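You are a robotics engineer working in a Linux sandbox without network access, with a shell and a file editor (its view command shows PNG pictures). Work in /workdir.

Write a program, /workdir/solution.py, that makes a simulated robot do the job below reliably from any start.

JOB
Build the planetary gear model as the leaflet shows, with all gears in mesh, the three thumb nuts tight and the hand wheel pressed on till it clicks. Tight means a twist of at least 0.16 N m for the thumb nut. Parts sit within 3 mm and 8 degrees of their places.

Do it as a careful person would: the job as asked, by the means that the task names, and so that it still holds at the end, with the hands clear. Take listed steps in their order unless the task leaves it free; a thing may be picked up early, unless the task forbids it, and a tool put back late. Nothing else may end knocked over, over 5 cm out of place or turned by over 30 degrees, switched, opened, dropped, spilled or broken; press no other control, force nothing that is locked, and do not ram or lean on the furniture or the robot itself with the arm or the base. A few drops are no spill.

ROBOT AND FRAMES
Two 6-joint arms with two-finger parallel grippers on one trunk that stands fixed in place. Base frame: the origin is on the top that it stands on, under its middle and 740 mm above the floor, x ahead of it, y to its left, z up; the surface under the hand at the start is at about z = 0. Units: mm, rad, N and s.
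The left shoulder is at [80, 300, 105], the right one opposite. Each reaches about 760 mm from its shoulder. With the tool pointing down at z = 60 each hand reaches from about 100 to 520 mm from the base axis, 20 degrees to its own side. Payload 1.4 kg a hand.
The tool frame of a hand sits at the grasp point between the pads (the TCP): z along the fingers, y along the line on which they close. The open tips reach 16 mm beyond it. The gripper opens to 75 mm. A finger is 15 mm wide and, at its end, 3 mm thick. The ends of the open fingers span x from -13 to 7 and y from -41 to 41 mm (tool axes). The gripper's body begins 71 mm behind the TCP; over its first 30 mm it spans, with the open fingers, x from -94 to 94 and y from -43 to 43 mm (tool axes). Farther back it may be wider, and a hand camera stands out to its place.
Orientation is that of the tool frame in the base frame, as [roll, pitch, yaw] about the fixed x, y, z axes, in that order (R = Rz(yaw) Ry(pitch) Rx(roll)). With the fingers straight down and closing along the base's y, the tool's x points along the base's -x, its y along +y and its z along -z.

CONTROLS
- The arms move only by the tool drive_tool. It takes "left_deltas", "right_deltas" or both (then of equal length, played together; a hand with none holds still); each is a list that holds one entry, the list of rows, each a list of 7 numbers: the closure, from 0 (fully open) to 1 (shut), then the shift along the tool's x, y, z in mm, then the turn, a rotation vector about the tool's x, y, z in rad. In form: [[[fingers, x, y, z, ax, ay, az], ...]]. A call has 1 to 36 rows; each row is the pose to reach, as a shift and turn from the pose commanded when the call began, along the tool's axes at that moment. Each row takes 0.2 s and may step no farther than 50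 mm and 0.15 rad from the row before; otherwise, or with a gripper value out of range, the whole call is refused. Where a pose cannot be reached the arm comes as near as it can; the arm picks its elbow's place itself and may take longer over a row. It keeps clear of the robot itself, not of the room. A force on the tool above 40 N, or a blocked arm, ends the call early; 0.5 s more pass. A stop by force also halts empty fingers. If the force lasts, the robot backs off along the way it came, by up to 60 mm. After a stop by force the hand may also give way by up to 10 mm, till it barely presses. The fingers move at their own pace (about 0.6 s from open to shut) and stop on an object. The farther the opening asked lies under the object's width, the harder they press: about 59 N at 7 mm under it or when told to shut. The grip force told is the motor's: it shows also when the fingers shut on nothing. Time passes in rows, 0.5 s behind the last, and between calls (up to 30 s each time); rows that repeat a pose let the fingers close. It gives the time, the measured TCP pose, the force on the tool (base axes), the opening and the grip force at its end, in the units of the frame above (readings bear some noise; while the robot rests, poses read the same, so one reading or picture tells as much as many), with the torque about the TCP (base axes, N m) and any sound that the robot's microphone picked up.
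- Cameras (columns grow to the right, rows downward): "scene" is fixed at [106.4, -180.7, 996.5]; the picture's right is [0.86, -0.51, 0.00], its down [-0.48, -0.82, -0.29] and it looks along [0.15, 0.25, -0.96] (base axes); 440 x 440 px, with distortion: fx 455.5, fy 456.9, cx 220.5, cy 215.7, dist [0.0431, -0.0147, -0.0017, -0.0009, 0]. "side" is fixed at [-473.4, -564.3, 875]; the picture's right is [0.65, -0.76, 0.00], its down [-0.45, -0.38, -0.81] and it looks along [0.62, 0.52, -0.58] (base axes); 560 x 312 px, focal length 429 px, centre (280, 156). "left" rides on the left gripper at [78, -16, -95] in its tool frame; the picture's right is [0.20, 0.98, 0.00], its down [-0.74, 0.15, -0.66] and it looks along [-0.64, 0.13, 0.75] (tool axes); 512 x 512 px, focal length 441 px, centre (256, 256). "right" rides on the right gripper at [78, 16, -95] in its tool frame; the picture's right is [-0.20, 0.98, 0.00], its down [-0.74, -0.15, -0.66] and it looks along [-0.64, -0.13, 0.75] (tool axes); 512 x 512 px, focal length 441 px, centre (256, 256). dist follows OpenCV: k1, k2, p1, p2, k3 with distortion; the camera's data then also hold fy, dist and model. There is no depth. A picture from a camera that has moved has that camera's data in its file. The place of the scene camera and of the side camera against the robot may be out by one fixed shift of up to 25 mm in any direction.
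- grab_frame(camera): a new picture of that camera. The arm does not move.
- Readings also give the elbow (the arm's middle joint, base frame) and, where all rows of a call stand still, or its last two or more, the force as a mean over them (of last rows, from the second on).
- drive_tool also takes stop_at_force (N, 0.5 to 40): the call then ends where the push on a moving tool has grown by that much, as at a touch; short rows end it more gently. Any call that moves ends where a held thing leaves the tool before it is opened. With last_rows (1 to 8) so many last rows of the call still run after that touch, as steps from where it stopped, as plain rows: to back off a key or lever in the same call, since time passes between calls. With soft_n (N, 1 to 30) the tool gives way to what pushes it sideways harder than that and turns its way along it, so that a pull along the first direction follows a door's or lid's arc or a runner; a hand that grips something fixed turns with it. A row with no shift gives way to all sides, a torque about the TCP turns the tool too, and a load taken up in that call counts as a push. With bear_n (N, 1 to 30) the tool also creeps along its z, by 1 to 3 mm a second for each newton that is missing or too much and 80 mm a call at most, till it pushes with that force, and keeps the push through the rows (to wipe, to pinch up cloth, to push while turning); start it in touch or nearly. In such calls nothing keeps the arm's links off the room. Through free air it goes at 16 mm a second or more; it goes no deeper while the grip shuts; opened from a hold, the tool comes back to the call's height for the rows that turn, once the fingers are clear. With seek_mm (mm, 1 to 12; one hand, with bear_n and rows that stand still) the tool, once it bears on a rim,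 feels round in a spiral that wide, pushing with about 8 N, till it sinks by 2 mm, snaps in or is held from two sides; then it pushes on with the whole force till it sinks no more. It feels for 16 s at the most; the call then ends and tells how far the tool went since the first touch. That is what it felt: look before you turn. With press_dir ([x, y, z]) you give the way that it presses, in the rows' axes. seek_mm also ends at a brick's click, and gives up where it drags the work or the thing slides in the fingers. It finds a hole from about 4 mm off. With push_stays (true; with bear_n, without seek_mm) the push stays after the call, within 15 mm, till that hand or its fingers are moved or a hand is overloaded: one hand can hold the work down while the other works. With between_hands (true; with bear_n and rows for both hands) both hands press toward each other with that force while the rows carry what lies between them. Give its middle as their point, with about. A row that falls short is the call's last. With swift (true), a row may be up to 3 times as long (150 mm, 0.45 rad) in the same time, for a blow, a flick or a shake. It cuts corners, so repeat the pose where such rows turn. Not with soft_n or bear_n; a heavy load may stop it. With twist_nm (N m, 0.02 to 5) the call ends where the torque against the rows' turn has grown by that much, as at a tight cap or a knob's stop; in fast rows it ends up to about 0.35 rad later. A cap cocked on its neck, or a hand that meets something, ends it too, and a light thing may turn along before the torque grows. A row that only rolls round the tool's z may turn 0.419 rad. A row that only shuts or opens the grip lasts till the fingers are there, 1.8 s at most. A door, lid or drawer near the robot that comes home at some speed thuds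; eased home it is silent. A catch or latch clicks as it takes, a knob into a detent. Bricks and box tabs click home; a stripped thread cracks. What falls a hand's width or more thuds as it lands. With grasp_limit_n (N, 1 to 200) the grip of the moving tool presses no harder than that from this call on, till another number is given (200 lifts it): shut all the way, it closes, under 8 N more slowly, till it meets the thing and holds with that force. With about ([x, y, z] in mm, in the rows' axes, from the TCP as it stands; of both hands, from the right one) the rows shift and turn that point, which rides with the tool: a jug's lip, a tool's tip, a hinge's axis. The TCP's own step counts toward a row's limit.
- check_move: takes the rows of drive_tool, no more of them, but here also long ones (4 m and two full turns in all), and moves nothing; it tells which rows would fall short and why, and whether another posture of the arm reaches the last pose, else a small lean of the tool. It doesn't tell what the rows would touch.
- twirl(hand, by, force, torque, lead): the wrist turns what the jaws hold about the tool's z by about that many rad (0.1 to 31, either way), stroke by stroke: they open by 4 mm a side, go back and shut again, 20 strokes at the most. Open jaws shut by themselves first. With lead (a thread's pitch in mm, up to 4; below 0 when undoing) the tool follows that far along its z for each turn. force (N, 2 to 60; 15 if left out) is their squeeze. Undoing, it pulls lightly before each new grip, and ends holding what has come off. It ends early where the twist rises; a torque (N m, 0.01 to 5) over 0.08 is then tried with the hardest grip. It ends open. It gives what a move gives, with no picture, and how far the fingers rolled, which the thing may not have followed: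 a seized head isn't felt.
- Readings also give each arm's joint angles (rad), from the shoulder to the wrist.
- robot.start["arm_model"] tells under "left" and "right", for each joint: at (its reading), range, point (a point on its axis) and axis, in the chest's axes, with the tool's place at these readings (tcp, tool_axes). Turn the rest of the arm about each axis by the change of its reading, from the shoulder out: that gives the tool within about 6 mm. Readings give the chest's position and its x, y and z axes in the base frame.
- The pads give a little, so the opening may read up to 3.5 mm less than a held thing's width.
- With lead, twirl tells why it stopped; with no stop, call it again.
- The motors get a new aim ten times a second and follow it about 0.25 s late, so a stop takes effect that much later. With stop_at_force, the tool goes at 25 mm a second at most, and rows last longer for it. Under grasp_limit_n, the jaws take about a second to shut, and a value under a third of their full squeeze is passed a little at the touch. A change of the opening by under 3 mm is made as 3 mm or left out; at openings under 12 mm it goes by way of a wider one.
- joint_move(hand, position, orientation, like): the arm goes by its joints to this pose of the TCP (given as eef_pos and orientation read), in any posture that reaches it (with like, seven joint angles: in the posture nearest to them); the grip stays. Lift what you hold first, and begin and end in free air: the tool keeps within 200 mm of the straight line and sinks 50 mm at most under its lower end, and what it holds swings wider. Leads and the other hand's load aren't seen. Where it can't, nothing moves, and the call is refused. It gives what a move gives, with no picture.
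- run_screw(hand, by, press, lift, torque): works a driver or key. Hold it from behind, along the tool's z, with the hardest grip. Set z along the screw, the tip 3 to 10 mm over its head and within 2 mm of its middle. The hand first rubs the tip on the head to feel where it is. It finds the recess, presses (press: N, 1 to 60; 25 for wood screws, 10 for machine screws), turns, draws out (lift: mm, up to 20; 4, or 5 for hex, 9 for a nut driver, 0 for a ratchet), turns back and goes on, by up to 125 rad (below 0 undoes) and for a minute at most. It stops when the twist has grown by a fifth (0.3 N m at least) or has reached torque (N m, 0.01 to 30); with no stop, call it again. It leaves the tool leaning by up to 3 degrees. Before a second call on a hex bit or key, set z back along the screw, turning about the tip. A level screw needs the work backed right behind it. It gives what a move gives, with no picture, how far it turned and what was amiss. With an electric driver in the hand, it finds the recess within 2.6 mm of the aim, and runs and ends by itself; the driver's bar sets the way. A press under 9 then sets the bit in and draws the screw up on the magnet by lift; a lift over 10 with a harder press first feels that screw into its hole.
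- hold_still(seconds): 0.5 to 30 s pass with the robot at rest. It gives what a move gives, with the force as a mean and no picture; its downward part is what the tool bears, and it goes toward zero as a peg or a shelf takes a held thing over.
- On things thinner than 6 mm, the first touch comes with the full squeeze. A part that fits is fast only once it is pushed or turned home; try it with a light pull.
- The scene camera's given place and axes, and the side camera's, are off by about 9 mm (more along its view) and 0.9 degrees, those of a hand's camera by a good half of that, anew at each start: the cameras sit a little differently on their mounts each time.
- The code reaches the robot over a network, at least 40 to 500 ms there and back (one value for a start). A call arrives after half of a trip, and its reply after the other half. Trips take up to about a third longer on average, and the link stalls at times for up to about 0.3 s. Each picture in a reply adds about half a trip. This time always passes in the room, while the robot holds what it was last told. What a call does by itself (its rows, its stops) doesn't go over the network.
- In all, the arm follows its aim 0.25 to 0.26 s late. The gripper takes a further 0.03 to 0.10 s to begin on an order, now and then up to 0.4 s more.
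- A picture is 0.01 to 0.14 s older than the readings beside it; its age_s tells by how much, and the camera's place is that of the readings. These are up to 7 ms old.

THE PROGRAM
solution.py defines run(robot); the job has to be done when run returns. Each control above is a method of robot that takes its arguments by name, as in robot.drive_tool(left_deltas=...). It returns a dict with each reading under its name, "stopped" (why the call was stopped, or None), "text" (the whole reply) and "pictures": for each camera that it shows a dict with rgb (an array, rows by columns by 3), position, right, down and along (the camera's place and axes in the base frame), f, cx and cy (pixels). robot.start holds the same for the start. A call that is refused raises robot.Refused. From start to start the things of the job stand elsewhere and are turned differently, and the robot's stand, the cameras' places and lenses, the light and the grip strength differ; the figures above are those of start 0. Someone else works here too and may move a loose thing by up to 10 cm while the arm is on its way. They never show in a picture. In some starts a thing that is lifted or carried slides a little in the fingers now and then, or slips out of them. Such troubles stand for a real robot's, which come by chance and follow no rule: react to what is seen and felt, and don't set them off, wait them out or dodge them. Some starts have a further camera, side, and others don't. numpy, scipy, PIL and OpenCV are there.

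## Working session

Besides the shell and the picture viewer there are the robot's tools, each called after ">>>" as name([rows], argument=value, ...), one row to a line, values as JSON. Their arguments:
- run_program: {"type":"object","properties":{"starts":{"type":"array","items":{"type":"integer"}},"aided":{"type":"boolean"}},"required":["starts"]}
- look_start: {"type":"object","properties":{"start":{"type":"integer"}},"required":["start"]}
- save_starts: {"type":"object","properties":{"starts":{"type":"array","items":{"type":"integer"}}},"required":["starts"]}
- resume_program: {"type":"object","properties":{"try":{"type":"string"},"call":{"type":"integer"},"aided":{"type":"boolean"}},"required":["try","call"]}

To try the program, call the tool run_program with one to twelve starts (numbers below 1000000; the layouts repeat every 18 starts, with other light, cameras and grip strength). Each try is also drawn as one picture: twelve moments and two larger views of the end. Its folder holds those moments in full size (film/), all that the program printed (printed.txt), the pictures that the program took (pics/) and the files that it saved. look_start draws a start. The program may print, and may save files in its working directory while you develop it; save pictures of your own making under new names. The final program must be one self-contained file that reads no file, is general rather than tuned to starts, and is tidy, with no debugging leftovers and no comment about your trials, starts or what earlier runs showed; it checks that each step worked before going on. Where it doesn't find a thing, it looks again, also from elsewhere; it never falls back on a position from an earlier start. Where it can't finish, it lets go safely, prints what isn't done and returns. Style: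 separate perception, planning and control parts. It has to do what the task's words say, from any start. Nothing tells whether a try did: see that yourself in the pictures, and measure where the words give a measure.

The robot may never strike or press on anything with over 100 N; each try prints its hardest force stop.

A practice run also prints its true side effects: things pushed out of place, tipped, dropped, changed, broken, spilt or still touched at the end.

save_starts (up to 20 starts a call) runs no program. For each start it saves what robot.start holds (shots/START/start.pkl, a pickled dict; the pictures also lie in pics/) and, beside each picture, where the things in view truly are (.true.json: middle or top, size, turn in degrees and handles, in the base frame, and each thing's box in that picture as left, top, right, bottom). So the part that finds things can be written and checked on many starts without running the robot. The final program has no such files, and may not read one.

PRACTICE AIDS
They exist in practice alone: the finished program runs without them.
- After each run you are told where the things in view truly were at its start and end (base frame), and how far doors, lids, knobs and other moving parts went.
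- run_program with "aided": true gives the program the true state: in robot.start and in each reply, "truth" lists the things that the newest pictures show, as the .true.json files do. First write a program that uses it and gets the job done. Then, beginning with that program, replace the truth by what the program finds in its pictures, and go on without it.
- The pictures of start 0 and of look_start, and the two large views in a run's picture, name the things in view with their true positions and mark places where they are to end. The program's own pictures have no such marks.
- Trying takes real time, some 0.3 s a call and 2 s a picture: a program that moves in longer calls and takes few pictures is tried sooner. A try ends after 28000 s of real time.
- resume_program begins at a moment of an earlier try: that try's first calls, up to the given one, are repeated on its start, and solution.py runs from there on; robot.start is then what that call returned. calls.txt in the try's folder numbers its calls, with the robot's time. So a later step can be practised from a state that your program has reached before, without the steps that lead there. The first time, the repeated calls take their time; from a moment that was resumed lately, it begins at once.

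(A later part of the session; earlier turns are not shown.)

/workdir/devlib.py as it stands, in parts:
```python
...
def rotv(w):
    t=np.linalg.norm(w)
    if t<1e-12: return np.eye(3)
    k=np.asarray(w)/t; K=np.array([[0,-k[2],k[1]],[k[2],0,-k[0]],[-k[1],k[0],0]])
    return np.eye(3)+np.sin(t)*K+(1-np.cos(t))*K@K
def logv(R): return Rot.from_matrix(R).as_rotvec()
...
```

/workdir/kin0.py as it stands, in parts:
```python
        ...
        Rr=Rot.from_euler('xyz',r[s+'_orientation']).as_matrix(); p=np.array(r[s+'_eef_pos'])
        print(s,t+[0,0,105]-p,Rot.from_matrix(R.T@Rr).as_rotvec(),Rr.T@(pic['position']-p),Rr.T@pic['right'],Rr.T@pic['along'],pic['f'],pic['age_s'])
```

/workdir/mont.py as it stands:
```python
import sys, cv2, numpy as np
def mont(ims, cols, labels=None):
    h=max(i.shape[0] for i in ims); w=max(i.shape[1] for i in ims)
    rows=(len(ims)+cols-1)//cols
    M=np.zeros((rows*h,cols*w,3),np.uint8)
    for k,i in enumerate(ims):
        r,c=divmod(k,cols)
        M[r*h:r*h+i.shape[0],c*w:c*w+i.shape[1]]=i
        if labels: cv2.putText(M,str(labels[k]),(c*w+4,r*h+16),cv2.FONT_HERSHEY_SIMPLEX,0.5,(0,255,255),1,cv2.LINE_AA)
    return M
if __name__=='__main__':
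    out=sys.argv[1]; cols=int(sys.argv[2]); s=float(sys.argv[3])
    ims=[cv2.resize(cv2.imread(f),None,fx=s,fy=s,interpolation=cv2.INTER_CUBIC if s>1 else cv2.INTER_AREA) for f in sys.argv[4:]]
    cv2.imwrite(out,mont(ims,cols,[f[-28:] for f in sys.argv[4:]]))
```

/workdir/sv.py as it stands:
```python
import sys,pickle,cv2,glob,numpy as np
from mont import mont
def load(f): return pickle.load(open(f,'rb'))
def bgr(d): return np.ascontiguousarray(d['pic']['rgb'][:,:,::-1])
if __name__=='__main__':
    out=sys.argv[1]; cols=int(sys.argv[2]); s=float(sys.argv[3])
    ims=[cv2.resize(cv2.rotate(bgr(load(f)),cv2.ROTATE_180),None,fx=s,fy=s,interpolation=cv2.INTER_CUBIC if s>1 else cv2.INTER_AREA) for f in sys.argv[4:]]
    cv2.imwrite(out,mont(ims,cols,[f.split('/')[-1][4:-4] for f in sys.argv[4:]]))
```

>>> run_program(starts=[13], aided=true)

```text
start 13: the program ran to its end; ended at 84 s after 65 calls; force stops 0; side effects: none; picture: runs/005_start13/film.png
truly, at the start (base frame, mm): slate gear base middle [317.0, 53.0, 38.0], turned -91.0 degrees; gear spacer middle [280.0, -105.0, 10.0], turned -90.0 degrees; gear spacer middle [280.0, -165.0, 10.0], turned -90.0 degrees; gear spacer middle [280.0, -225.0, 10.0], turned -90.0 degrees; gear spacer middle [189.0, -355.0, 4.0], turned -5.0 degrees; planet bearing middle [338.0, -105.0, 18.0], turned -90.0 degrees; planet gear middle [292.0, 393.0, 12.0], turned -90.0 degrees; pillar sleeve middle [396.0, -105.0, 15.0], turned -90.0 degrees; planet bearing middle [338.0, -165.0, 18.0], turned -90.0 degrees; planet gear middle [292.0, 321.0, 12.0], turned -90.0 degrees; pillar sleeve middle [396.0, -165.0, 15.0], turned -90.0 degrees; planet bearing middle [338.0, -225.0, 18.0], turned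 -90.0 degrees; planet gear middle [292.0, 249.0, 12.0], turned -90.0 degrees; pillar sleeve middle [396.0, -225.0, 15.0], turned -90.0 degrees; sun gear middle [292.0, 177.0, 29.0], turned -90.0 degrees; ring gear middle [497.0, 365.0, 16.0], turned -141.0 degrees
truly, at the end (base frame, mm): slate gear base middle [317.0, 53.0, 38.0], turned -91.0 degrees; gear spacer middle [280.0, -105.0, 10.0], turned -90.0 degrees; gear spacer middle [280.0, -165.0, 10.0], turned -90.0 degrees; gear spacer middle [280.0, -225.0, 10.0], turned -90.0 degrees; gear spacer middle [189.0, -355.0, 4.0], turned -5.0 degrees; planet bearing middle [338.0, -105.0, 18.0], turned -90.0 degrees; planet gear middle [292.0, 393.0, 12.0], turned -90.0 degrees; pillar sleeve middle [396.0, -105.0, 15.0], turned -90.0 degrees; planet bearing middle [338.0, -165.0, 18.0], turned -90.0 degrees; planet gear middle [292.0, 321.0, 12.0], turned -90.0 degrees; pillar sleeve middle [396.0, -165.0, 15.0], turned -90.0 degrees; planet bearing middle [338.0, -225.0, 18.0], turned -90.0 degrees; planet gear middle [292.0, 249.0, 12.0], turned -90.0 degrees; pillar sleeve middle [396.0, -225.0, 15.0], turned -90.0 degrees; sun gear middle [292.0, 177.0, 29.0], turned -90.0 degrees; ring gear middle [497.0, 365.0, 16.0], turned -141.0 degrees
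```

```bash
cd /workdir; python3 - <<'E'
import cv2,glob
from sv import *
fs=sorted(glob.glob('runs/005*/snap*.pkl'))
print([f[-14:] for f in fs])
g=lambda f: (255*(cv2.rotate(bgr(load(f)),cv2.ROTATE_180)/255.)**0.6).astype(np.uint8)
cv2.imwrite('view/a.png',mont([g(fs[i]) for i in (5,6,7,8,14,15,16,17,3)],3))
E
```

```text
['nap001_f75.pkl', 'nap002_f53.pkl', 'nap003_f30.pkl', 'nap004_f15.pkl', 'snap005_f0.pkl', 'p006_other.pkl', 'p007_other.pkl', 'p008_other.pkl', 'p009_other.pkl', 'nap010_f75.pkl', 'nap011_f53.pkl', 'nap012_f30.pkl', 'nap013_f15.pkl', 'snap014_f0.pkl', 'nap015_sun.pkl', 'nap016_sun.pkl', 'nap017_sun.pkl', 'nap018_sun.pkl']
```

View /workdir/view/a.png

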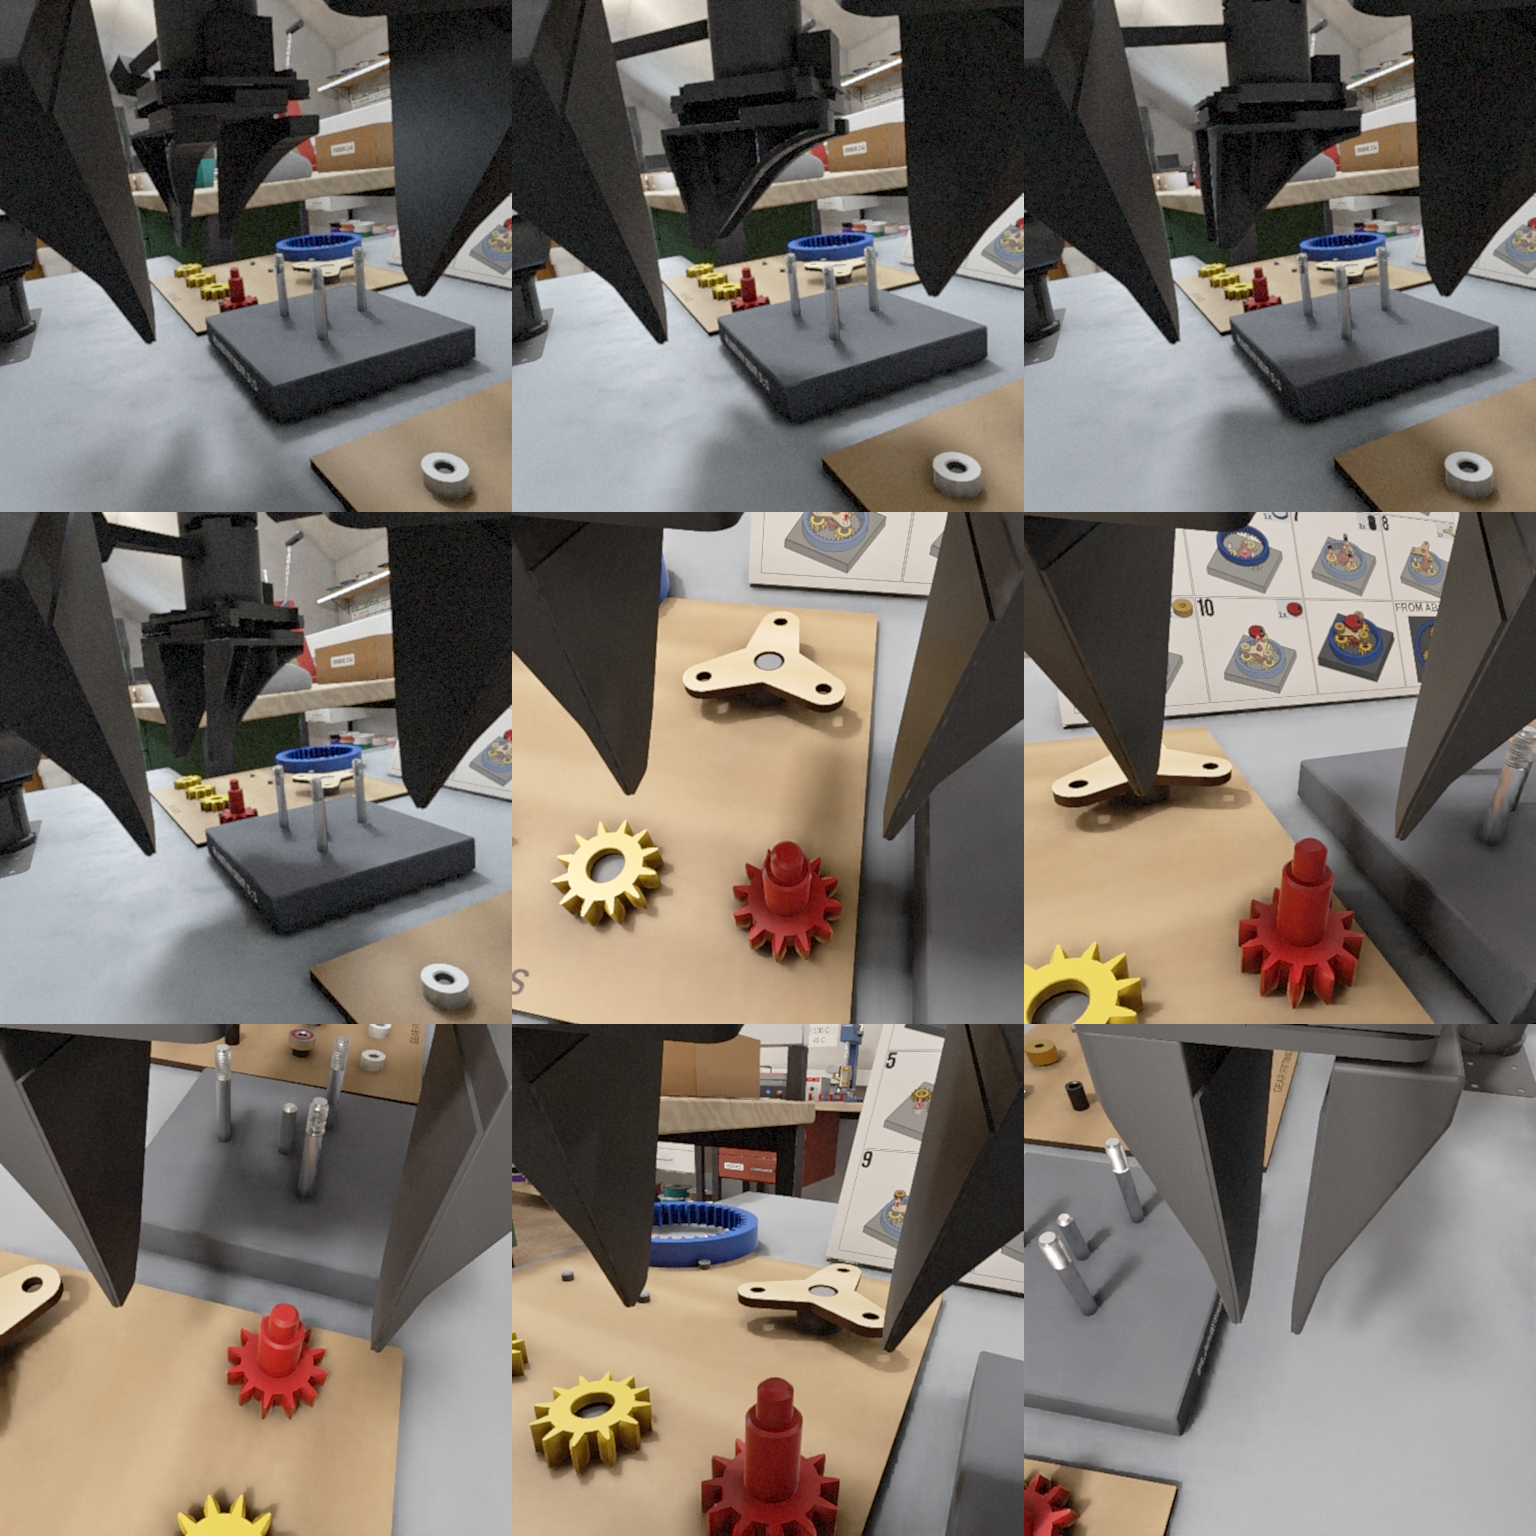

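```bash
cd /workdir; python3 - <<'E'
import cv2,glob
from sv import *
fs=sorted(glob.glob('runs/005*/snap*.pkl'))
g=lambda f: (255*(cv2.rotate(bgr(load(f)),cv2.ROTATE_180)/255.)**0.6).astype(np.uint8)
def z(im,b,s):
    o=cv2.resize(im[b[1]:b[3],b[0]:b[2]],None,fx=s,fy=s,interpolation=cv2.INTER_CUBIC)
    for x in range((b[0]+19)//20*20,b[2],20): cv2.putText(o,str(x),(int((x-b[0]+.5)*s),12),0,0.35,(0,255,255)); cv2.line(o,(int((x-b[0]+.5)*s),0),(int((x-b[0]+.5)*s),6),(0,255,255))
    for y in range((b[1]+19)//20*20,b[3],20): cv2.putText(o,str(y),(8,int((y-b[1]+.5)*s)),0,0.35,(0,255,255)); cv2.line(o,(0,int((y-b[1]+.5)*s)),(6,int((y-b[1]+.5)*s)),(0,255,255))
    return o
cv2.imwrite('view/a.png',mont([z(g(fs[0]),(0,180,190,340),4),z(g(fs[2]),(110,180,320,340),3.8),z(g(fs[6]),(140,100,350,260),3.8),z(g(fs[7]),(150,100,360,260),3.8)],2))
E
```

```text
(no output)
```

View /workdir/view/a.png

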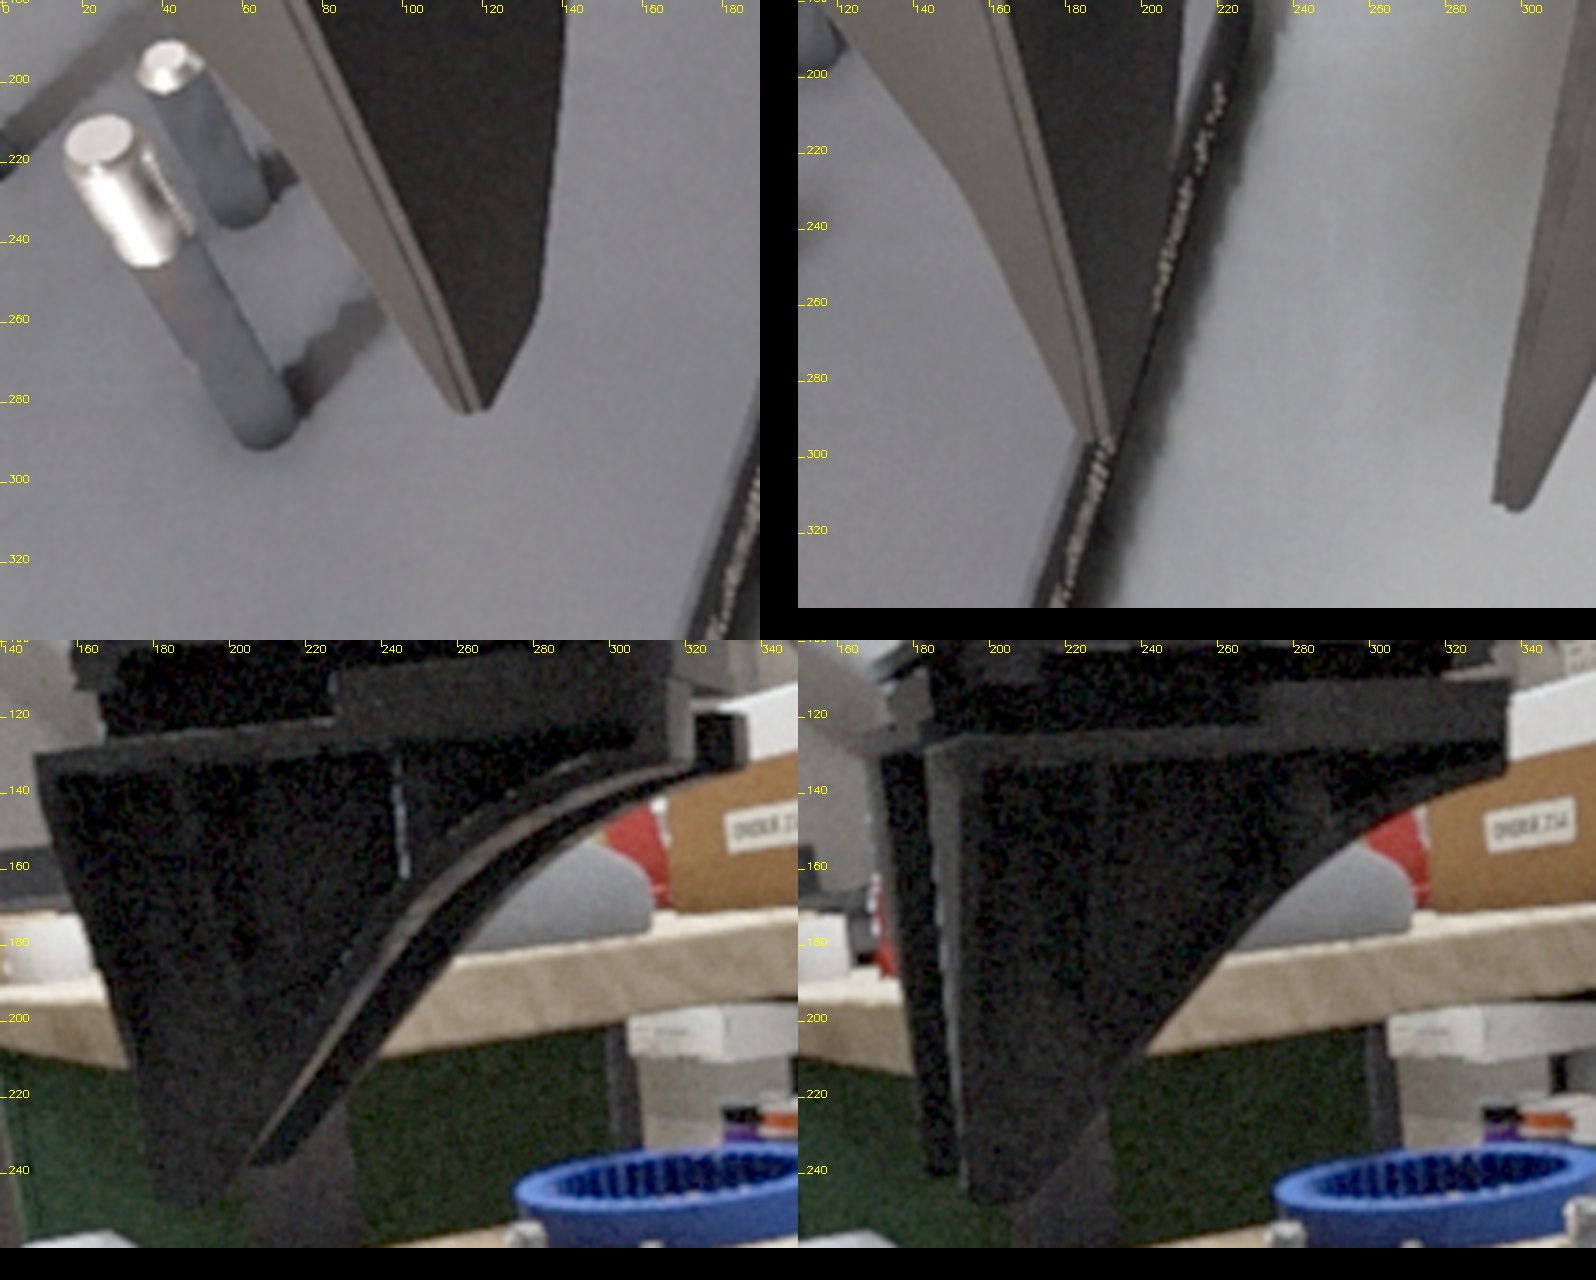

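```bash
cd /workdir
cat > vis0.py <<'E'
import numpy as np, cv2, pickle, glob
from devlib import rotv, logv
from scipy.spatial.transform import Rotation as Rot
np.set_printoptions(precision=2, suppress=True, linewidth=200)
def pose(R=np.eye(3),p=(0,0,0)):
    T=np.eye(4); T[:3,:3]=R; T[:3,3]=p; return T
def inv(T): return pose(T[:3,:3].T,-T[:3,:3].T@T[:3,3])
def app(T,P): return np.asarray(P)@T[:3,:3].T+T[:3,3]
def twist(x): return pose(rotv(x[3:]),x[:3])
def untwist(T): return np.r_[T[:3,3],logv(T[:3,:3])]
def rz(a): return rotv(np.array([0,0,a]))
def samp(img,uv):
    sh=uv.shape[:-1]; m=uv.reshape(sh[0],-1,2).astype(np.float32)
    return cv2.remap(img,m,None,cv2.INTER_LINEAR,borderMode=cv2.BORDER_REPLICATE).reshape(*sh,-1)
class Pic:
    def __init__(s,pic):
        s.rgb=pic['rgb']; s.f=pic['f']; s.c=np.array([pic['cx'],pic['cy']])-.5
        s.T0=pose(Rot.from_matrix(np.stack([pic['right'],pic['down'],pic['along']],1)).as_matrix(),pic['position'])
        s.img=cv2.GaussianBlur(s.rgb.astype(np.float32),(0,0),0.6)
        s.gx=cv2.Scharr(s.img,-1,1,0,scale=1/32); s.gy=cv2.Scharr(s.img,-1,0,1,scale=1/32)
        s.lum=cv2.GaussianBlur(s.img.mean(2),(0,0),2)
        s.mask=np.ones(s.rgb.shape[:2],np.uint8)
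    def proj(s,P): return s.c+s.f*P[...,:2]/np.maximum(P[...,2:],1)
    def free(s,uv):
        i=np.round(uv).astype(int); ok=(i>=2).all(-1)&(i<510).all(-1); i=np.clip(i,0,511)
        return ok&(s.mask[i[...,1],i[...,0]]>0)
    def edges(s,uv,n,reach,pol=None):
        offs=np.arange(-reach-1,reach+1.01,0.5); t=np.stack([-n[:,1],n[:,0]],1)
        g=uv[:,None,None]+offs[None,:,None,None]*n[:,None,None]+np.array([-1,0,1.])[None,None,:,None]*t[:,None,None]
        gx=samp(s.gx,g).mean(2); gy=samp(s.gy,g).mean(2)
        gn=gx*n[:,None,:1]+gy*n[:,None,1:]; gt=gx*t[:,None,:1]+gy*t[:,None,1:]
        m=np.sqrt((gn**2).mean(2))
        a,b,c=m[:,:-2],m[:,1:-1],m[:,2:]
        st=(b-np.sqrt((gt**2).mean(2))[:,1:-1]-0.4)/(samp(s.lum,g[:,1:-1,1])[...,0]+25)
        ok=(b>=a)&(b>c)&(st>0)&s.free(g[:,1:-1,1])
        if pol is not None: ok&=gn.sum(2)[:,1:-1]*pol[:,None]>=0
        pos=offs[1:-1]+0.25*(a-c)/np.minimum(a-2*b+c,-1e-6)
        return np.where(ok,pos,0),np.where(ok,st,0)
def line(a,b,step):
    a=np.array(a,float); b=np.array(b,float); L=np.linalg.norm(b-a); n=max(1,int(round(L/step))) if step>0 else -step
    return np.c_[a+(np.arange(n)[:,None]+.5)/n*(b-a),np.tile((b-a)/L,(n,1))]
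def rim(c,r,z,n,eye=None,side=0):
    a0=0 if eye is None else np.arctan2(eye[1]-c[1],eye[0]-c[0])
    a=a0+((np.arange(n)+.5)/n-.5)*(2*np.pi if side==0 else 2.7)+(np.pi if side<0 else 0)
    return np.c_[c[0]+r*np.cos(a),c[1]+r*np.sin(a),z+0*a,-np.sin(a),np.cos(a),0*a]
def flanks(c,r,z0,z1,n,eye):
    d=eye[:2]-c[:2]; a=np.arctan2(d[1],d[0]); b=np.arccos(min(1,r/np.linalg.norm(d)))
    p=[np.r_[c[0]+r*np.cos(a+s*b),c[1]+r*np.sin(a+s*b)] for s in (1,-1)]
    return np.r_[line([*p[0],z0],[*p[0],z1],-n),line([*p[1],z1],[*p[1],z0],-n)]
def hidden(P,eye,tubes):
    d=eye-P; out=np.zeros(len(P),bool)
    for cx,cy,ri,ro,z0,z1 in tubes:
        s0=np.maximum((z0-P[:,2])/d[:,2],0); s1=(z1-P[:,2])/d[:,2]; o=P[:,:2]-[cx,cy]
        sm=np.clip(-(o*d[:,:2]).sum(1)/((d[:,:2]**2).sum(1)+1e-9),s0,np.maximum(s1,s0))
        rho=lambda s: np.linalg.norm(o+s[:,None]*d[:,:2],axis=1)
        out|=(s1>s0)&(rho(sm)<ro)&(np.maximum(rho(s0),rho(s1))>ri)
    return out
def measure(pic,T,E,reach,sig,pol=None):
    """T object->camera; E (N,6). returns uv,n,offset,weight"""
    P=app(T,E[:,:3]); uv=pic.proj(P); t=pic.proj(P+E[:,3:6]@T[:3,:3].T*.1)-uv; t/=np.linalg.norm(t,axis=1)[:,None]+1e-9
    n=np.stack([-t[:,1],t[:,0]],1)
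    pos,st=pic.edges(uv,n,reach,pol)
    q=st/(st+0.04); k=np.argmax(q*np.exp(-.5*(pos/sig)**2),1); i=np.arange(len(E))
    return P,uv,n,pos[i,k],q[i,k]*pic.free(uv),pic.free(uv)
def fit(pic,T,outline,prior,reaches,T0=None):
    T0=T if T0 is None else T0
    for reach in reaches:
        E=outline(inv(T)[:3,3]); P,uv,n,off,q,vis=measure(pic,T,E,reach,reach*.7)
        g=pic.f/P[:,2:]*np.c_[n,-(n*P[:,:2]).sum(1)/P[:,2]]@T[:3,:3]
        J=np.c_[g,np.cross(E[:,:3],g)]; e0=untwist(inv(T0)@T); x=np.zeros(6); c=max(.6,reach*.3)
        for it in range(4):
            r=off-J@x; w=q/(1+(r/c)**2)**2/(c*c*2)
            H=J.T@(J*w[:,None]); x=np.linalg.solve(H+prior,J.T@(w*off)-prior@e0)
        T=T@twist(x)
    return T,H,(q*np.exp(-.5*(r/.8)**2)).sum()/max(vis.sum(),1),vis.sum()
def draw(pic,T,E,im=None,s=2,col=(0,255,0)):
    if im is None: im=cv2.resize((255*(pic.rgb[:,:,::-1]/255.)**.7).astype(np.uint8),None,fx=s,fy=s,interpolation=cv2.INTER_CUBIC)
    uv=pic.proj(app(T,E[:,:3]))
    for p,ok in zip(uv,pic.free(uv)):
        if ok: cv2.circle(im,tuple((((p+.5)*s-.5)*16).astype(int)),12,col,-1,cv2.LINE_AA,4)
    return im
def mount(side):
    sg=1 if side=='left' else -1
    r=np.array([.203*sg,.979,0]); a=np.array([-.643,.1333*sg,.754]); r/=np.linalg.norm(r); a-=r*(r@a); a/=np.linalg.norm(a)
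    return pose(np.stack([r,np.cross(a,r),a],1),[77.8,-16*sg,-94.5])
E
cat > fing0.py <<'E'
from vis0 import *
from sv import load
# triangulate hand-labelled finger vertices (start 13, left)
fs=sorted(glob.glob('runs/005*/snap*.pkl'))
M=mount('left')
def ray(u,v): d=np.array([(511-u-255.5)/441,(511-v-255.5)/441,1]); return M[:3,:3]@d
def tri(obs):
    A=[];b=[]
    for (u,v),y in obs:
        d=ray(u,v); d/=np.linalg.norm(d); Pm=np.eye(3)-np.outer(d,d); A.append(Pm); b.append(Pm@(M[:3,3]-[0,y,0]))
    x=np.linalg.lstsq(np.vstack(A),np.concatenate(b),rcond=None); return x[0],x[1]
print('tip',tri([((121,281),37.5),((192.5,296),15),((292.5,311.5),-15)]))
for f in fs[:5]+fs[9:14]:
    d=load(f); print(d['side'],d['read'][d['side']+'_grip_width'],end=';')
from mont import mont
ims=[]
for i in (0,1,2,3):
    im=(255*(cv2.rotate(np.ascontiguousarray(load(fs[i])['pic']['rgb'][:,:,::-1]),cv2.ROTATE_180)/255.)**0.6).astype(np.uint8)[:384]
    ims.append(cv2.resize(im,None,fx=1.5,fy=1.5,interpolation=cv2.INTER_CUBIC))
cv2.imwrite('view/a.png',mont(ims,2))
E
python3 fing0.py
```

```text
tip (array([ 6.16,  2.96, 11.54]), array([0.35]))
left 75.0;left 53.0;left 30.0;left 15.0;left 0.0;right 75.0;right 53.0;right 30.0;right 15.0;right 0.0;
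```

View /workdir/view/a.png

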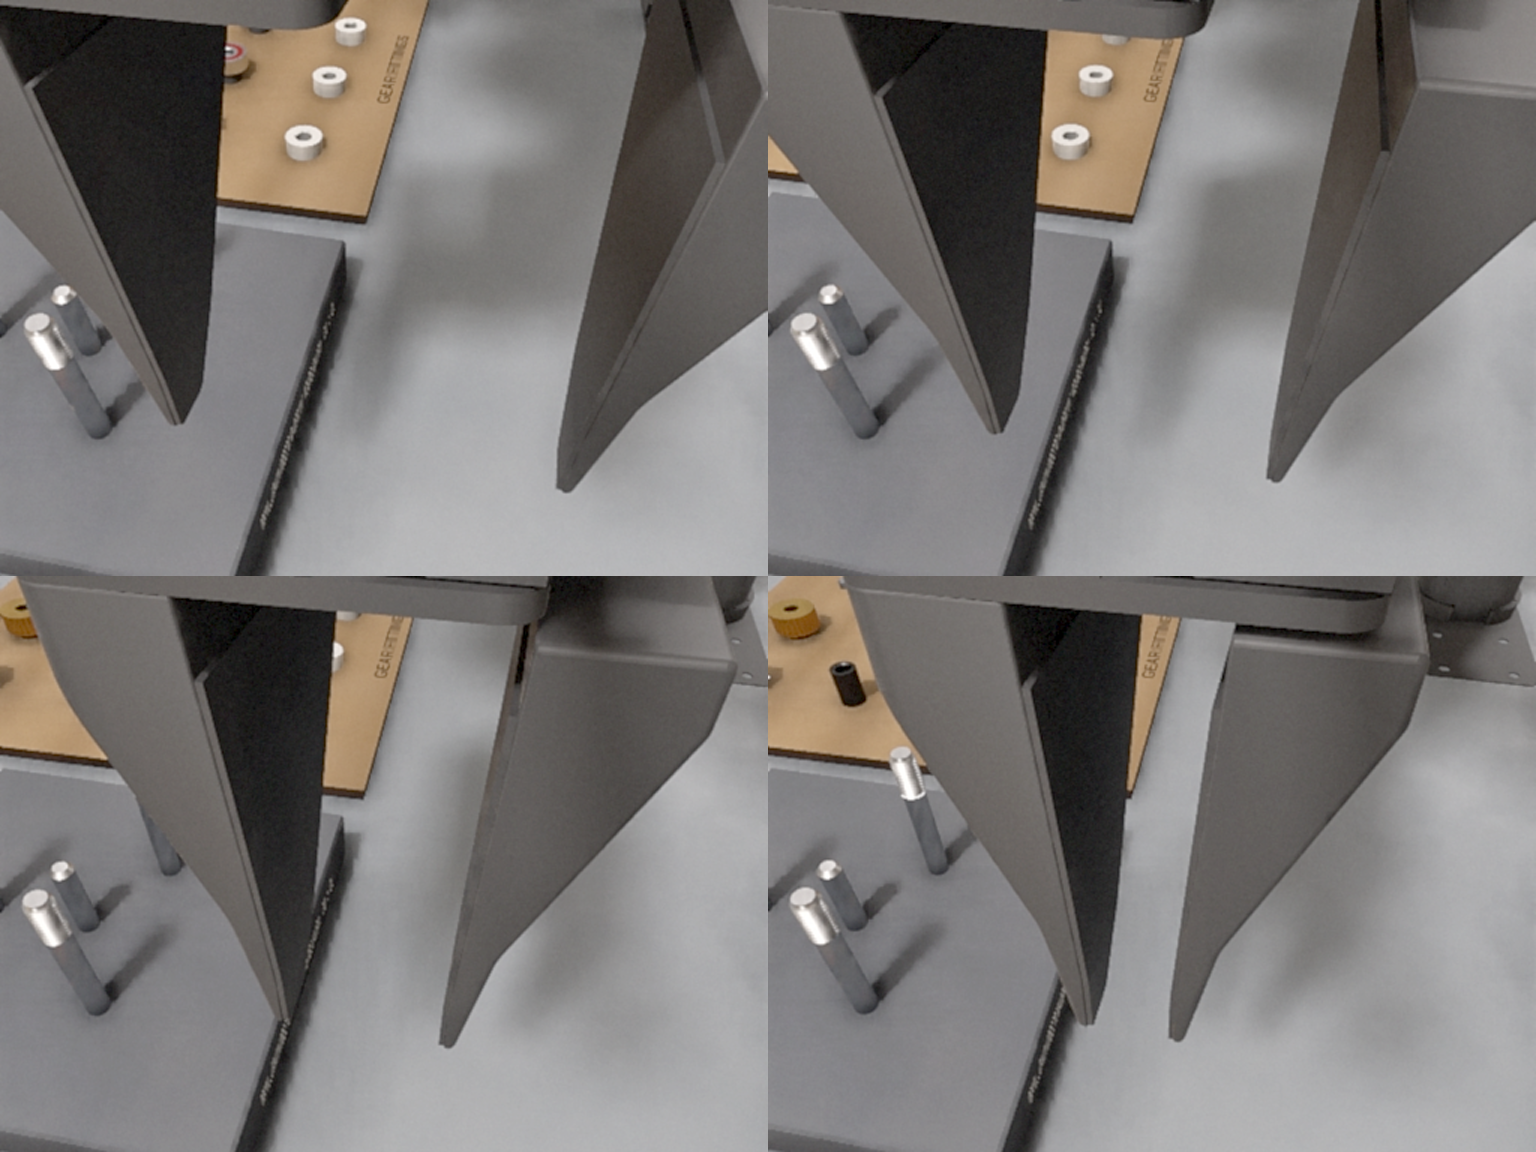

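```bash
cd /workdir; cat > fing0.py <<'E'
from vis0 import *
from scipy.optimize import least_squares
M=mount('left'); W=[75,53,30,15]; off=[(0,0),(768,0),(0,576),(768,576)]
V=dict(tip=[(0,1,182,422),(0,-1,557,488),(1,1,1002,431),(1,-1,1268,479),(2,1,289,1020),(2,-1,439,1043),(3,1,1095,1024),(3,-1,1170,1038)],
back=[(0,1,203,385),(0,-1,559,447),(1,1,1021,391),(3,1,1106,984)],
pad=[(0,1,35,90),(0,-1,716,165),(1,1,888,96),(1,-1,1381,152),(2,1,206,682),(3,1,1032,685)],
kink=[(0,-1,637,408),(1,1,930,330),(1,-1,1336,398),(2,1,218,915),(2,-1,496,960),(3,1,1040,920),(3,-1,1222,953)],
otop=[(2,1,68,697),(2,-1,710,738),(3,1,895,705),(3,-1,1410,725)],
otip=[(0,-1,569,491),(0,1,172,422),(3,-1,1183,1040),(3,1,1082,1023)],
top=[(2,-1,735,663),(3,-1,1427,655),(3,1,856,596),(2,1,22,586)])
def res(x):
    T=inv(M@twist(x[:6])); out=[]
    for i,k in enumerate(V):
        p=x[6+3*i:9+3*i]
        for t,s,u,v in V[k]:
            c=app(T,[p[0],s*(p[1]+W[t]/2),p[2]]); out+=list(255.5+441*c[:2]/c[2]-(511-((np.array([u,v])-off[t]+.5)/1.5-.5)))
    return np.r_[out,x[:3]/3,x[3:6]/.01,x[7]*10]
s=least_squares(res,np.r_[np.zeros(6),np.tile([5,0,0],len(V))]); print(s.x[:6],np.std(s.fun))
for i,k in enumerate(V): print(k,s.x[6+3*i:9+3*i])
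T=M@twist(s.x[:6])
for t,sg,u,v in ((0,1,224,30),(0,1,214,250),(1,1,1046,40),(2,1,335,615),(2,1,320,850),(0,-1,645,30),(0,-1,590,270)):
    uv=511-((np.array([u,v])-off[t]+.5)/1.5-.5); d=T[:3,:3]@np.r_[(uv-255.5)/441,1]; print(T[:3,3]+d*(sg*W[t]/2-T[1,3])/d[1])
E
python3 fing0.py
```

```text
[-2.   -0.31 -0.27  0.   -0.01  0.  ] 2.923576166307304
tip [ 5.55  0.03 12.3 ]
back [-6.07  0.44 13.8 ]
pad [  4.88   3.69 -55.45]
kink [  6.99   7.49 -15.8 ]
otop [ -3.93  28.36 -48.86]
otip [ 5.05  2.61 13.26]
top [  3.05  25.45 -63.33]
[-46.64  37.5  -43.65]
[-23.52  37.5   -9.46]
[-45.39  26.5  -43.23]
[-43.64  15.   -45.02]
[-23.18  15.    -7.16]
[-42.01 -37.5  -51.34]
[-26.87 -37.5  -13.91]
```

```bash
cd /workdir; cat >> fing0.py <<'E'
i=0
for k in V:
    print(k,s.fun[i:i+2*len(V[k])].reshape(-1,2).round(1).tolist()); i+=2*len(V[k])
E
python3 fing0.py | tail -7; python3 - <<'E'
import sys; sys.path.insert(0,'/workdir')
import cv2,glob,pickle,numpy as np
from mont import mont
ims=[]
for side in('left','right'):
    A=[pickle.load(open(f'/workdir/shots/{s}/start.pkl','rb'))['pictures'][side]['rgb'] for s in range(18)]
    m=np.mean([(a.max(2)<70) for a in A],0); ims.append(cv2.cvtColor(cv2.resize((m*255).astype(np.uint8)[::-1,::-1],None,fx=1.4,fy=1.4),8))
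cv2.imwrite('/workdir/view/a.png',mont(ims,2))
E
```

```text
tip [[-0.2, -1.4], [-0.4, 0.4], [0.0, -1.2], [0.6, 1.0], [-0.1, 1.2], [-0.2, -0.3], [0.8, -0.2], [0.7, 0.7]]
back [[-0.1, -0.8], [-0.4, 2.5], [0.7, -2.0], [-0.2, 0.1]]
pad [[-1.3, 0.3], [0.7, 3.1], [1.6, -1.4], [-0.4, 1.5], [0.7, -0.8], [0.3, -2.8]]
kink [[-4.5, 1.8], [0.5, -1.7], [-2.0, 2.5], [-5.4, -2.2], [-0.6, 0.6], [1.8, -3.2], [2.8, 0.7]]
otop [[-3.9, 10.1], [3.9, -7.5], [2.9, 11.9], [-0.8, -11.8]]
otip [[-0.9, 0.5], [-0.3, -0.7], [0.4, 0.1], [-0.1, -0.0]]
top [[0.5, 3.7], [-0.5, 2.8], [3.3, -2.0], [-2.0, -5.2]]
```

View /workdir/view/a.png

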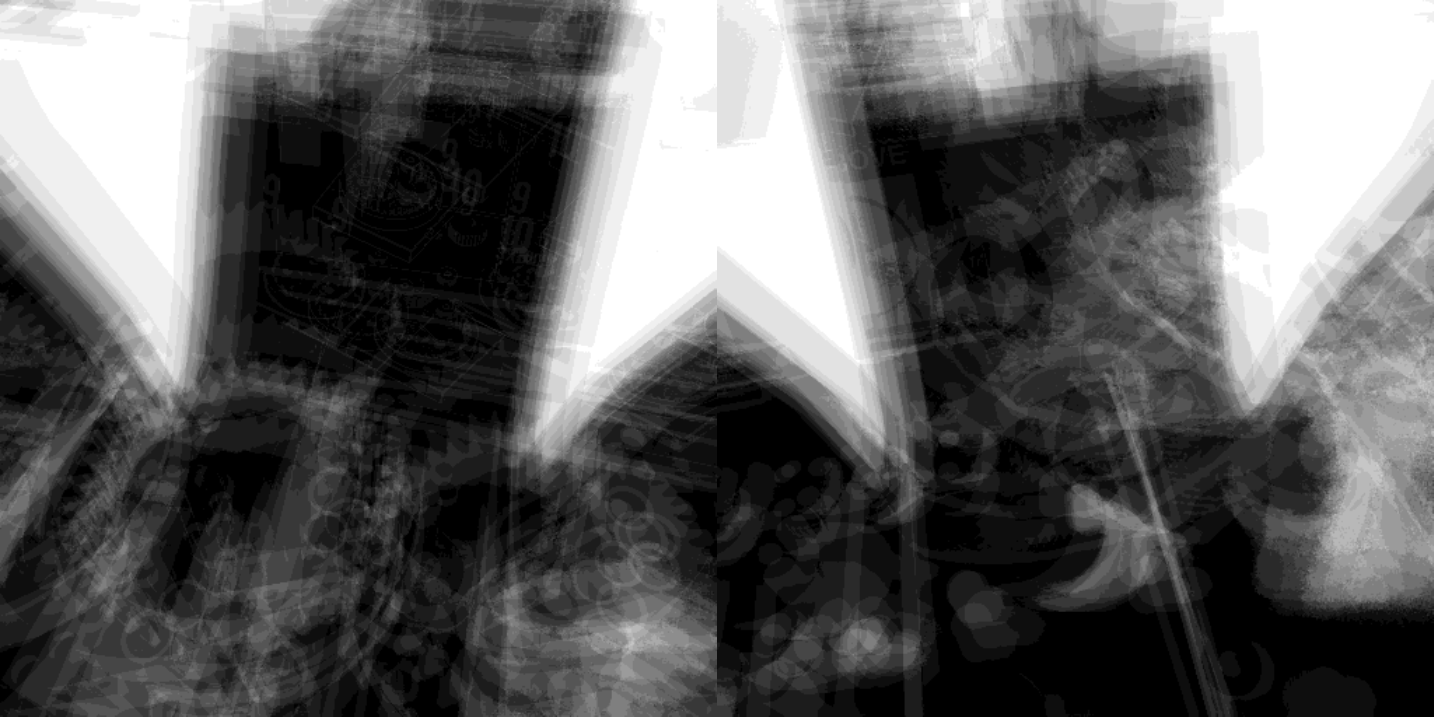

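```bash
cd /workdir; cat > fing1.py <<'E'
from vis0 import *
from sv import load
from mont import mont
from scipy.optimize import least_squares
names=['b2','b1','back','tip','otip','kink','otop','pad']
V0=np.array([[-45,0,-44],[-22.5,0,-8],[-6,0,15],[5.5,0,14],[5.3,2.6,14.5],[7,7.5,-15],[0,27,-48],[5,3,-55]],float)
def fedges(V,w,eye):
    E=[]
    for i,s in enumerate((1,-1)):
        P=V[i]*[1,s,1]+[0,s*w/2,0]; sees=s*eye[1]<w/2
        segs=[(3,4,2),(4,5,12),(5,6,8)]+([(0,1,8),(1,2,10),(2,3,6)] if s*eye[1]<w/2-4 else [])+([(7,3,16)] if s*eye[1]>w/2+3 else [])
        for a,b,n in segs:
            if s<0: a,b=b,a
            E.append(line(P[a]+(P[b]-P[a])*.08,P[b]-(P[b]-P[a])*.08,-n))
    return np.vstack(E)
G={}
for f in sorted(glob.glob('runs/00[345]*/snap*.pkl')):
    d=load(f); st=int(f.split('start')[1].split('/')[0]); w=d['read'][d['side']+'_grip_width']
    if w<10: continue
    L=G.setdefault((st,d['side']),[])
    if w<70 or sum(x[1]>70 for x in L)<6: L.append((Pic(d['pic']),w))
for s in range(18):
    st=pickle.load(open(f'shots/{s}/start.pkl','rb'))
    for side in('left','right'): G.setdefault((s,side),[]).append((Pic(st['pictures'][side]),75.))
V=np.array([V0,V0]); keys=list(G)
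X={k:np.zeros(6) for k in keys}
def coarse(k):
    best=None; T=inv(mount(k[1])); sc=0
    for pic,w in G[k][:5]:
        E=fedges(V,w,mount(k[1])[:3,3]); P=app(T,E[:,:3]); uv=pic.proj(P); t=pic.proj(P+E[:,3:]@T[:3,:3].T*.1)-uv; t/=np.linalg.norm(t,axis=1)[:,None]; n=np.stack([-t[:,1],t[:,0]],1)
        g=np.stack(np.meshgrid(np.arange(-50,51,2.),np.arange(-50,51,2.)),-1).reshape(-1,2)
        L=np.log(pic.img.mean(2)+15); 
        d=samp(L,uv[None]+g[:,None]+n*5)-samp(L,uv[None]+g[:,None]-n*5)
        sc=sc+np.tanh(SG*d[...,0]*2).mean(1)
    s=g[np.argmax(sc)]; return np.r_[-s*130/441,0,0,0,0],sc.max()
SG=1
a=coarse(keys[0])[1]; SG=-1
if coarse(keys[0])[1]<a: SG=1
print('SG',SG)
for k in keys: X[k]=coarse(k)[0]
for reach in (14,9,6,4,3,2,2):
    obs=[]
    for k in keys:
        M=mount(k[1])@twist(X[k])
        for pic,w in G[k]:
            eye=M[:3,3]; E=fedges(V,w,eye); P,uv,n,off,q,vis=measure(pic,inv(M),E,reach,reach*.7,np.full(len(E),SG))
            obs.append((k,pic,w,eye,uv+n*off[:,None],n,q))
    nv=V.size
    def one(o,V,x):
        k,pic,w,eye,uv,n,q=o
        return ((pic.proj(app(inv(mount(k[1])@twist(x)),fedges(V,w,eye)[:,:3]))-uv)*n).sum(1)
    for it in range(3):
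        N=nv+6*len(keys); H=np.zeros((N,N)); b=np.zeros(N); rs=[]
        for o in obs:
            k=o[0]; r=one(o,V,X[k]); idx=np.r_[np.arange(nv),nv+6*keys.index(k)+np.arange(6)]
            if it==0:
                J=np.stack([(one(o,V+1e-3*e.reshape(V.shape),X[k])-r)/1e-3 for e in np.eye(nv)]+[(one(o,V,X[k]+1e-4*e)-r)/1e-4 for e in np.eye(6)],1); o[1].J=J
            J=o[1].J; w=o[6]/(1+(r/max(.6,reach*.3))**2)**2*(4 if o[2]<70 else 1); H[np.ix_(idx,idx)]+=J.T@(J*w[:,None]); b[idx]-=J.T@(w*r); rs+=list(r[o[6]>.5])
        pv=np.full(V.shape,1/3.**2); pv[:,1:4,1]=100; pv=pv.ravel()
        px=np.tile([1/9]*3+[1/.01**2]*3,len(keys)); cur=np.r_[(V-V0).ravel(),np.concatenate([X[k] for k in keys])]; pr=np.r_[pv,px]
        Hs=np.zeros((N,N)); 
        for j in range(15): # mirror symmetry of the lower vertices
            e=np.zeros(N); e[3+j]=1; e[27+j]=-1; Hs+=np.outer(e,e)*20
        d=np.linalg.solve(H+np.diag(pr)+Hs,b-pr*cur-Hs@cur); V=V+d[:nv].reshape(V.shape)
        for i,k in enumerate(keys): X[k]=X[k]+d[nv+6*i:nv+6*i+6]
    print(reach,np.median(np.abs(rs)))
for i,n in enumerate(names): print(n,V[0,i],V[1,i])
A=np.array([np.r_[X[k][:3],np.degrees(X[k][3:])] for k in keys]); print(A.mean(0),A.std(0)); 
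for k,a in list(zip(keys,A))[:12]: print(k,a,len(G[k]))
pickle.dump((V,X),open('fing.pkl','wb'))
ims=[]
for k,i in (((13,'left'),-5),((13,'left'),-2),((13,'right'),-3),((8,'right'),0),((0,'left'),0),((11,'right'),0)):
    pic,w=G[k][i]; M=mount(k[1])@twist(X[k]); ims.append(draw(pic,inv(M),fedges(V,w,M[:3,3]),s=1)[::-1,::-1][:400])
cv2.imwrite('view/a.png',mont(ims,3))
E
time python3 fing1.py
```

```text
SG -1
14 0.22925053059999578
9 0.11741384127692478
6 0.10516174041678636
4 0.09643842604750297
3 0.09334941368504003
2 0.08880936753991055
2 0.08806022724612599
b2 [-52.22   2.57 -37.2 ] [-52.04   2.47 -37.47]
b1 [-17.95   0.1    0.19] [-17.96   0.09   0.2 ]
back [-4.95  0.07 14.71] [-4.97  0.08 14.7 ]
tip [ 5.55 -0.02 14.42] [ 5.55 -0.02 14.41]
otip [ 5.98  2.69 15.29] [ 5.99  2.71 15.29]
kink [  6.11   7.59 -12.37] [  6.12   7.57 -12.42]
otop [  6.32  23.13 -49.58] [  6.46  22.92 -49.62]
pad [  5.69   3.11 -54.99] [  6.76   2.98 -54.96]
[-0.29  0.81 -0.53 -0.07 -0.01  0.01] [3.86 3.74 5.36 0.35 0.28 0.26]
(5, 'left') [-5.53  3.87  0.2  -0.6  -0.14 -0.18] 10
(5, 'right') [ 0.1   5.03 -1.76 -0.55  0.64  0.28] 7
(13, 'left') [-1.76 -1.08  0.6   0.31 -0.59  0.01] 10
(13, 'right') [ 7.83  1.19  7.1  -0.11  0.54 -0.27] 10
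(2, 'left') [ 6.14 -0.43  0.35 -0.07 -0.08 -0.14] 7
(2, 'right') [-0.33  0.45  8.82  0.1  -0.22  0.4 ] 3
(3, 'left') [-0.56 -2.65  6.25 -0.48  0.06  0.26] 7
(3, 'right') [ 1.62  2.22 -6.68  0.19 -0.17  0.02] 7
(7, 'left') [-2.83  3.99 -4.75 -0.71  0.25 -0.54] 7
(8, 'left') [-2.97  3.38  5.67 -0.3  -0.11  0.18] 7
(8, 'right') [-2.16  3.03 -4.19 -0.14  0.29 -0.15] 7
(0, 'left') [ 7.07  4.82  2.64 -0.46 -0.01 -0.15] 1
real	0m19.368s
user	0m17.642s
sys	0m1.719s
```

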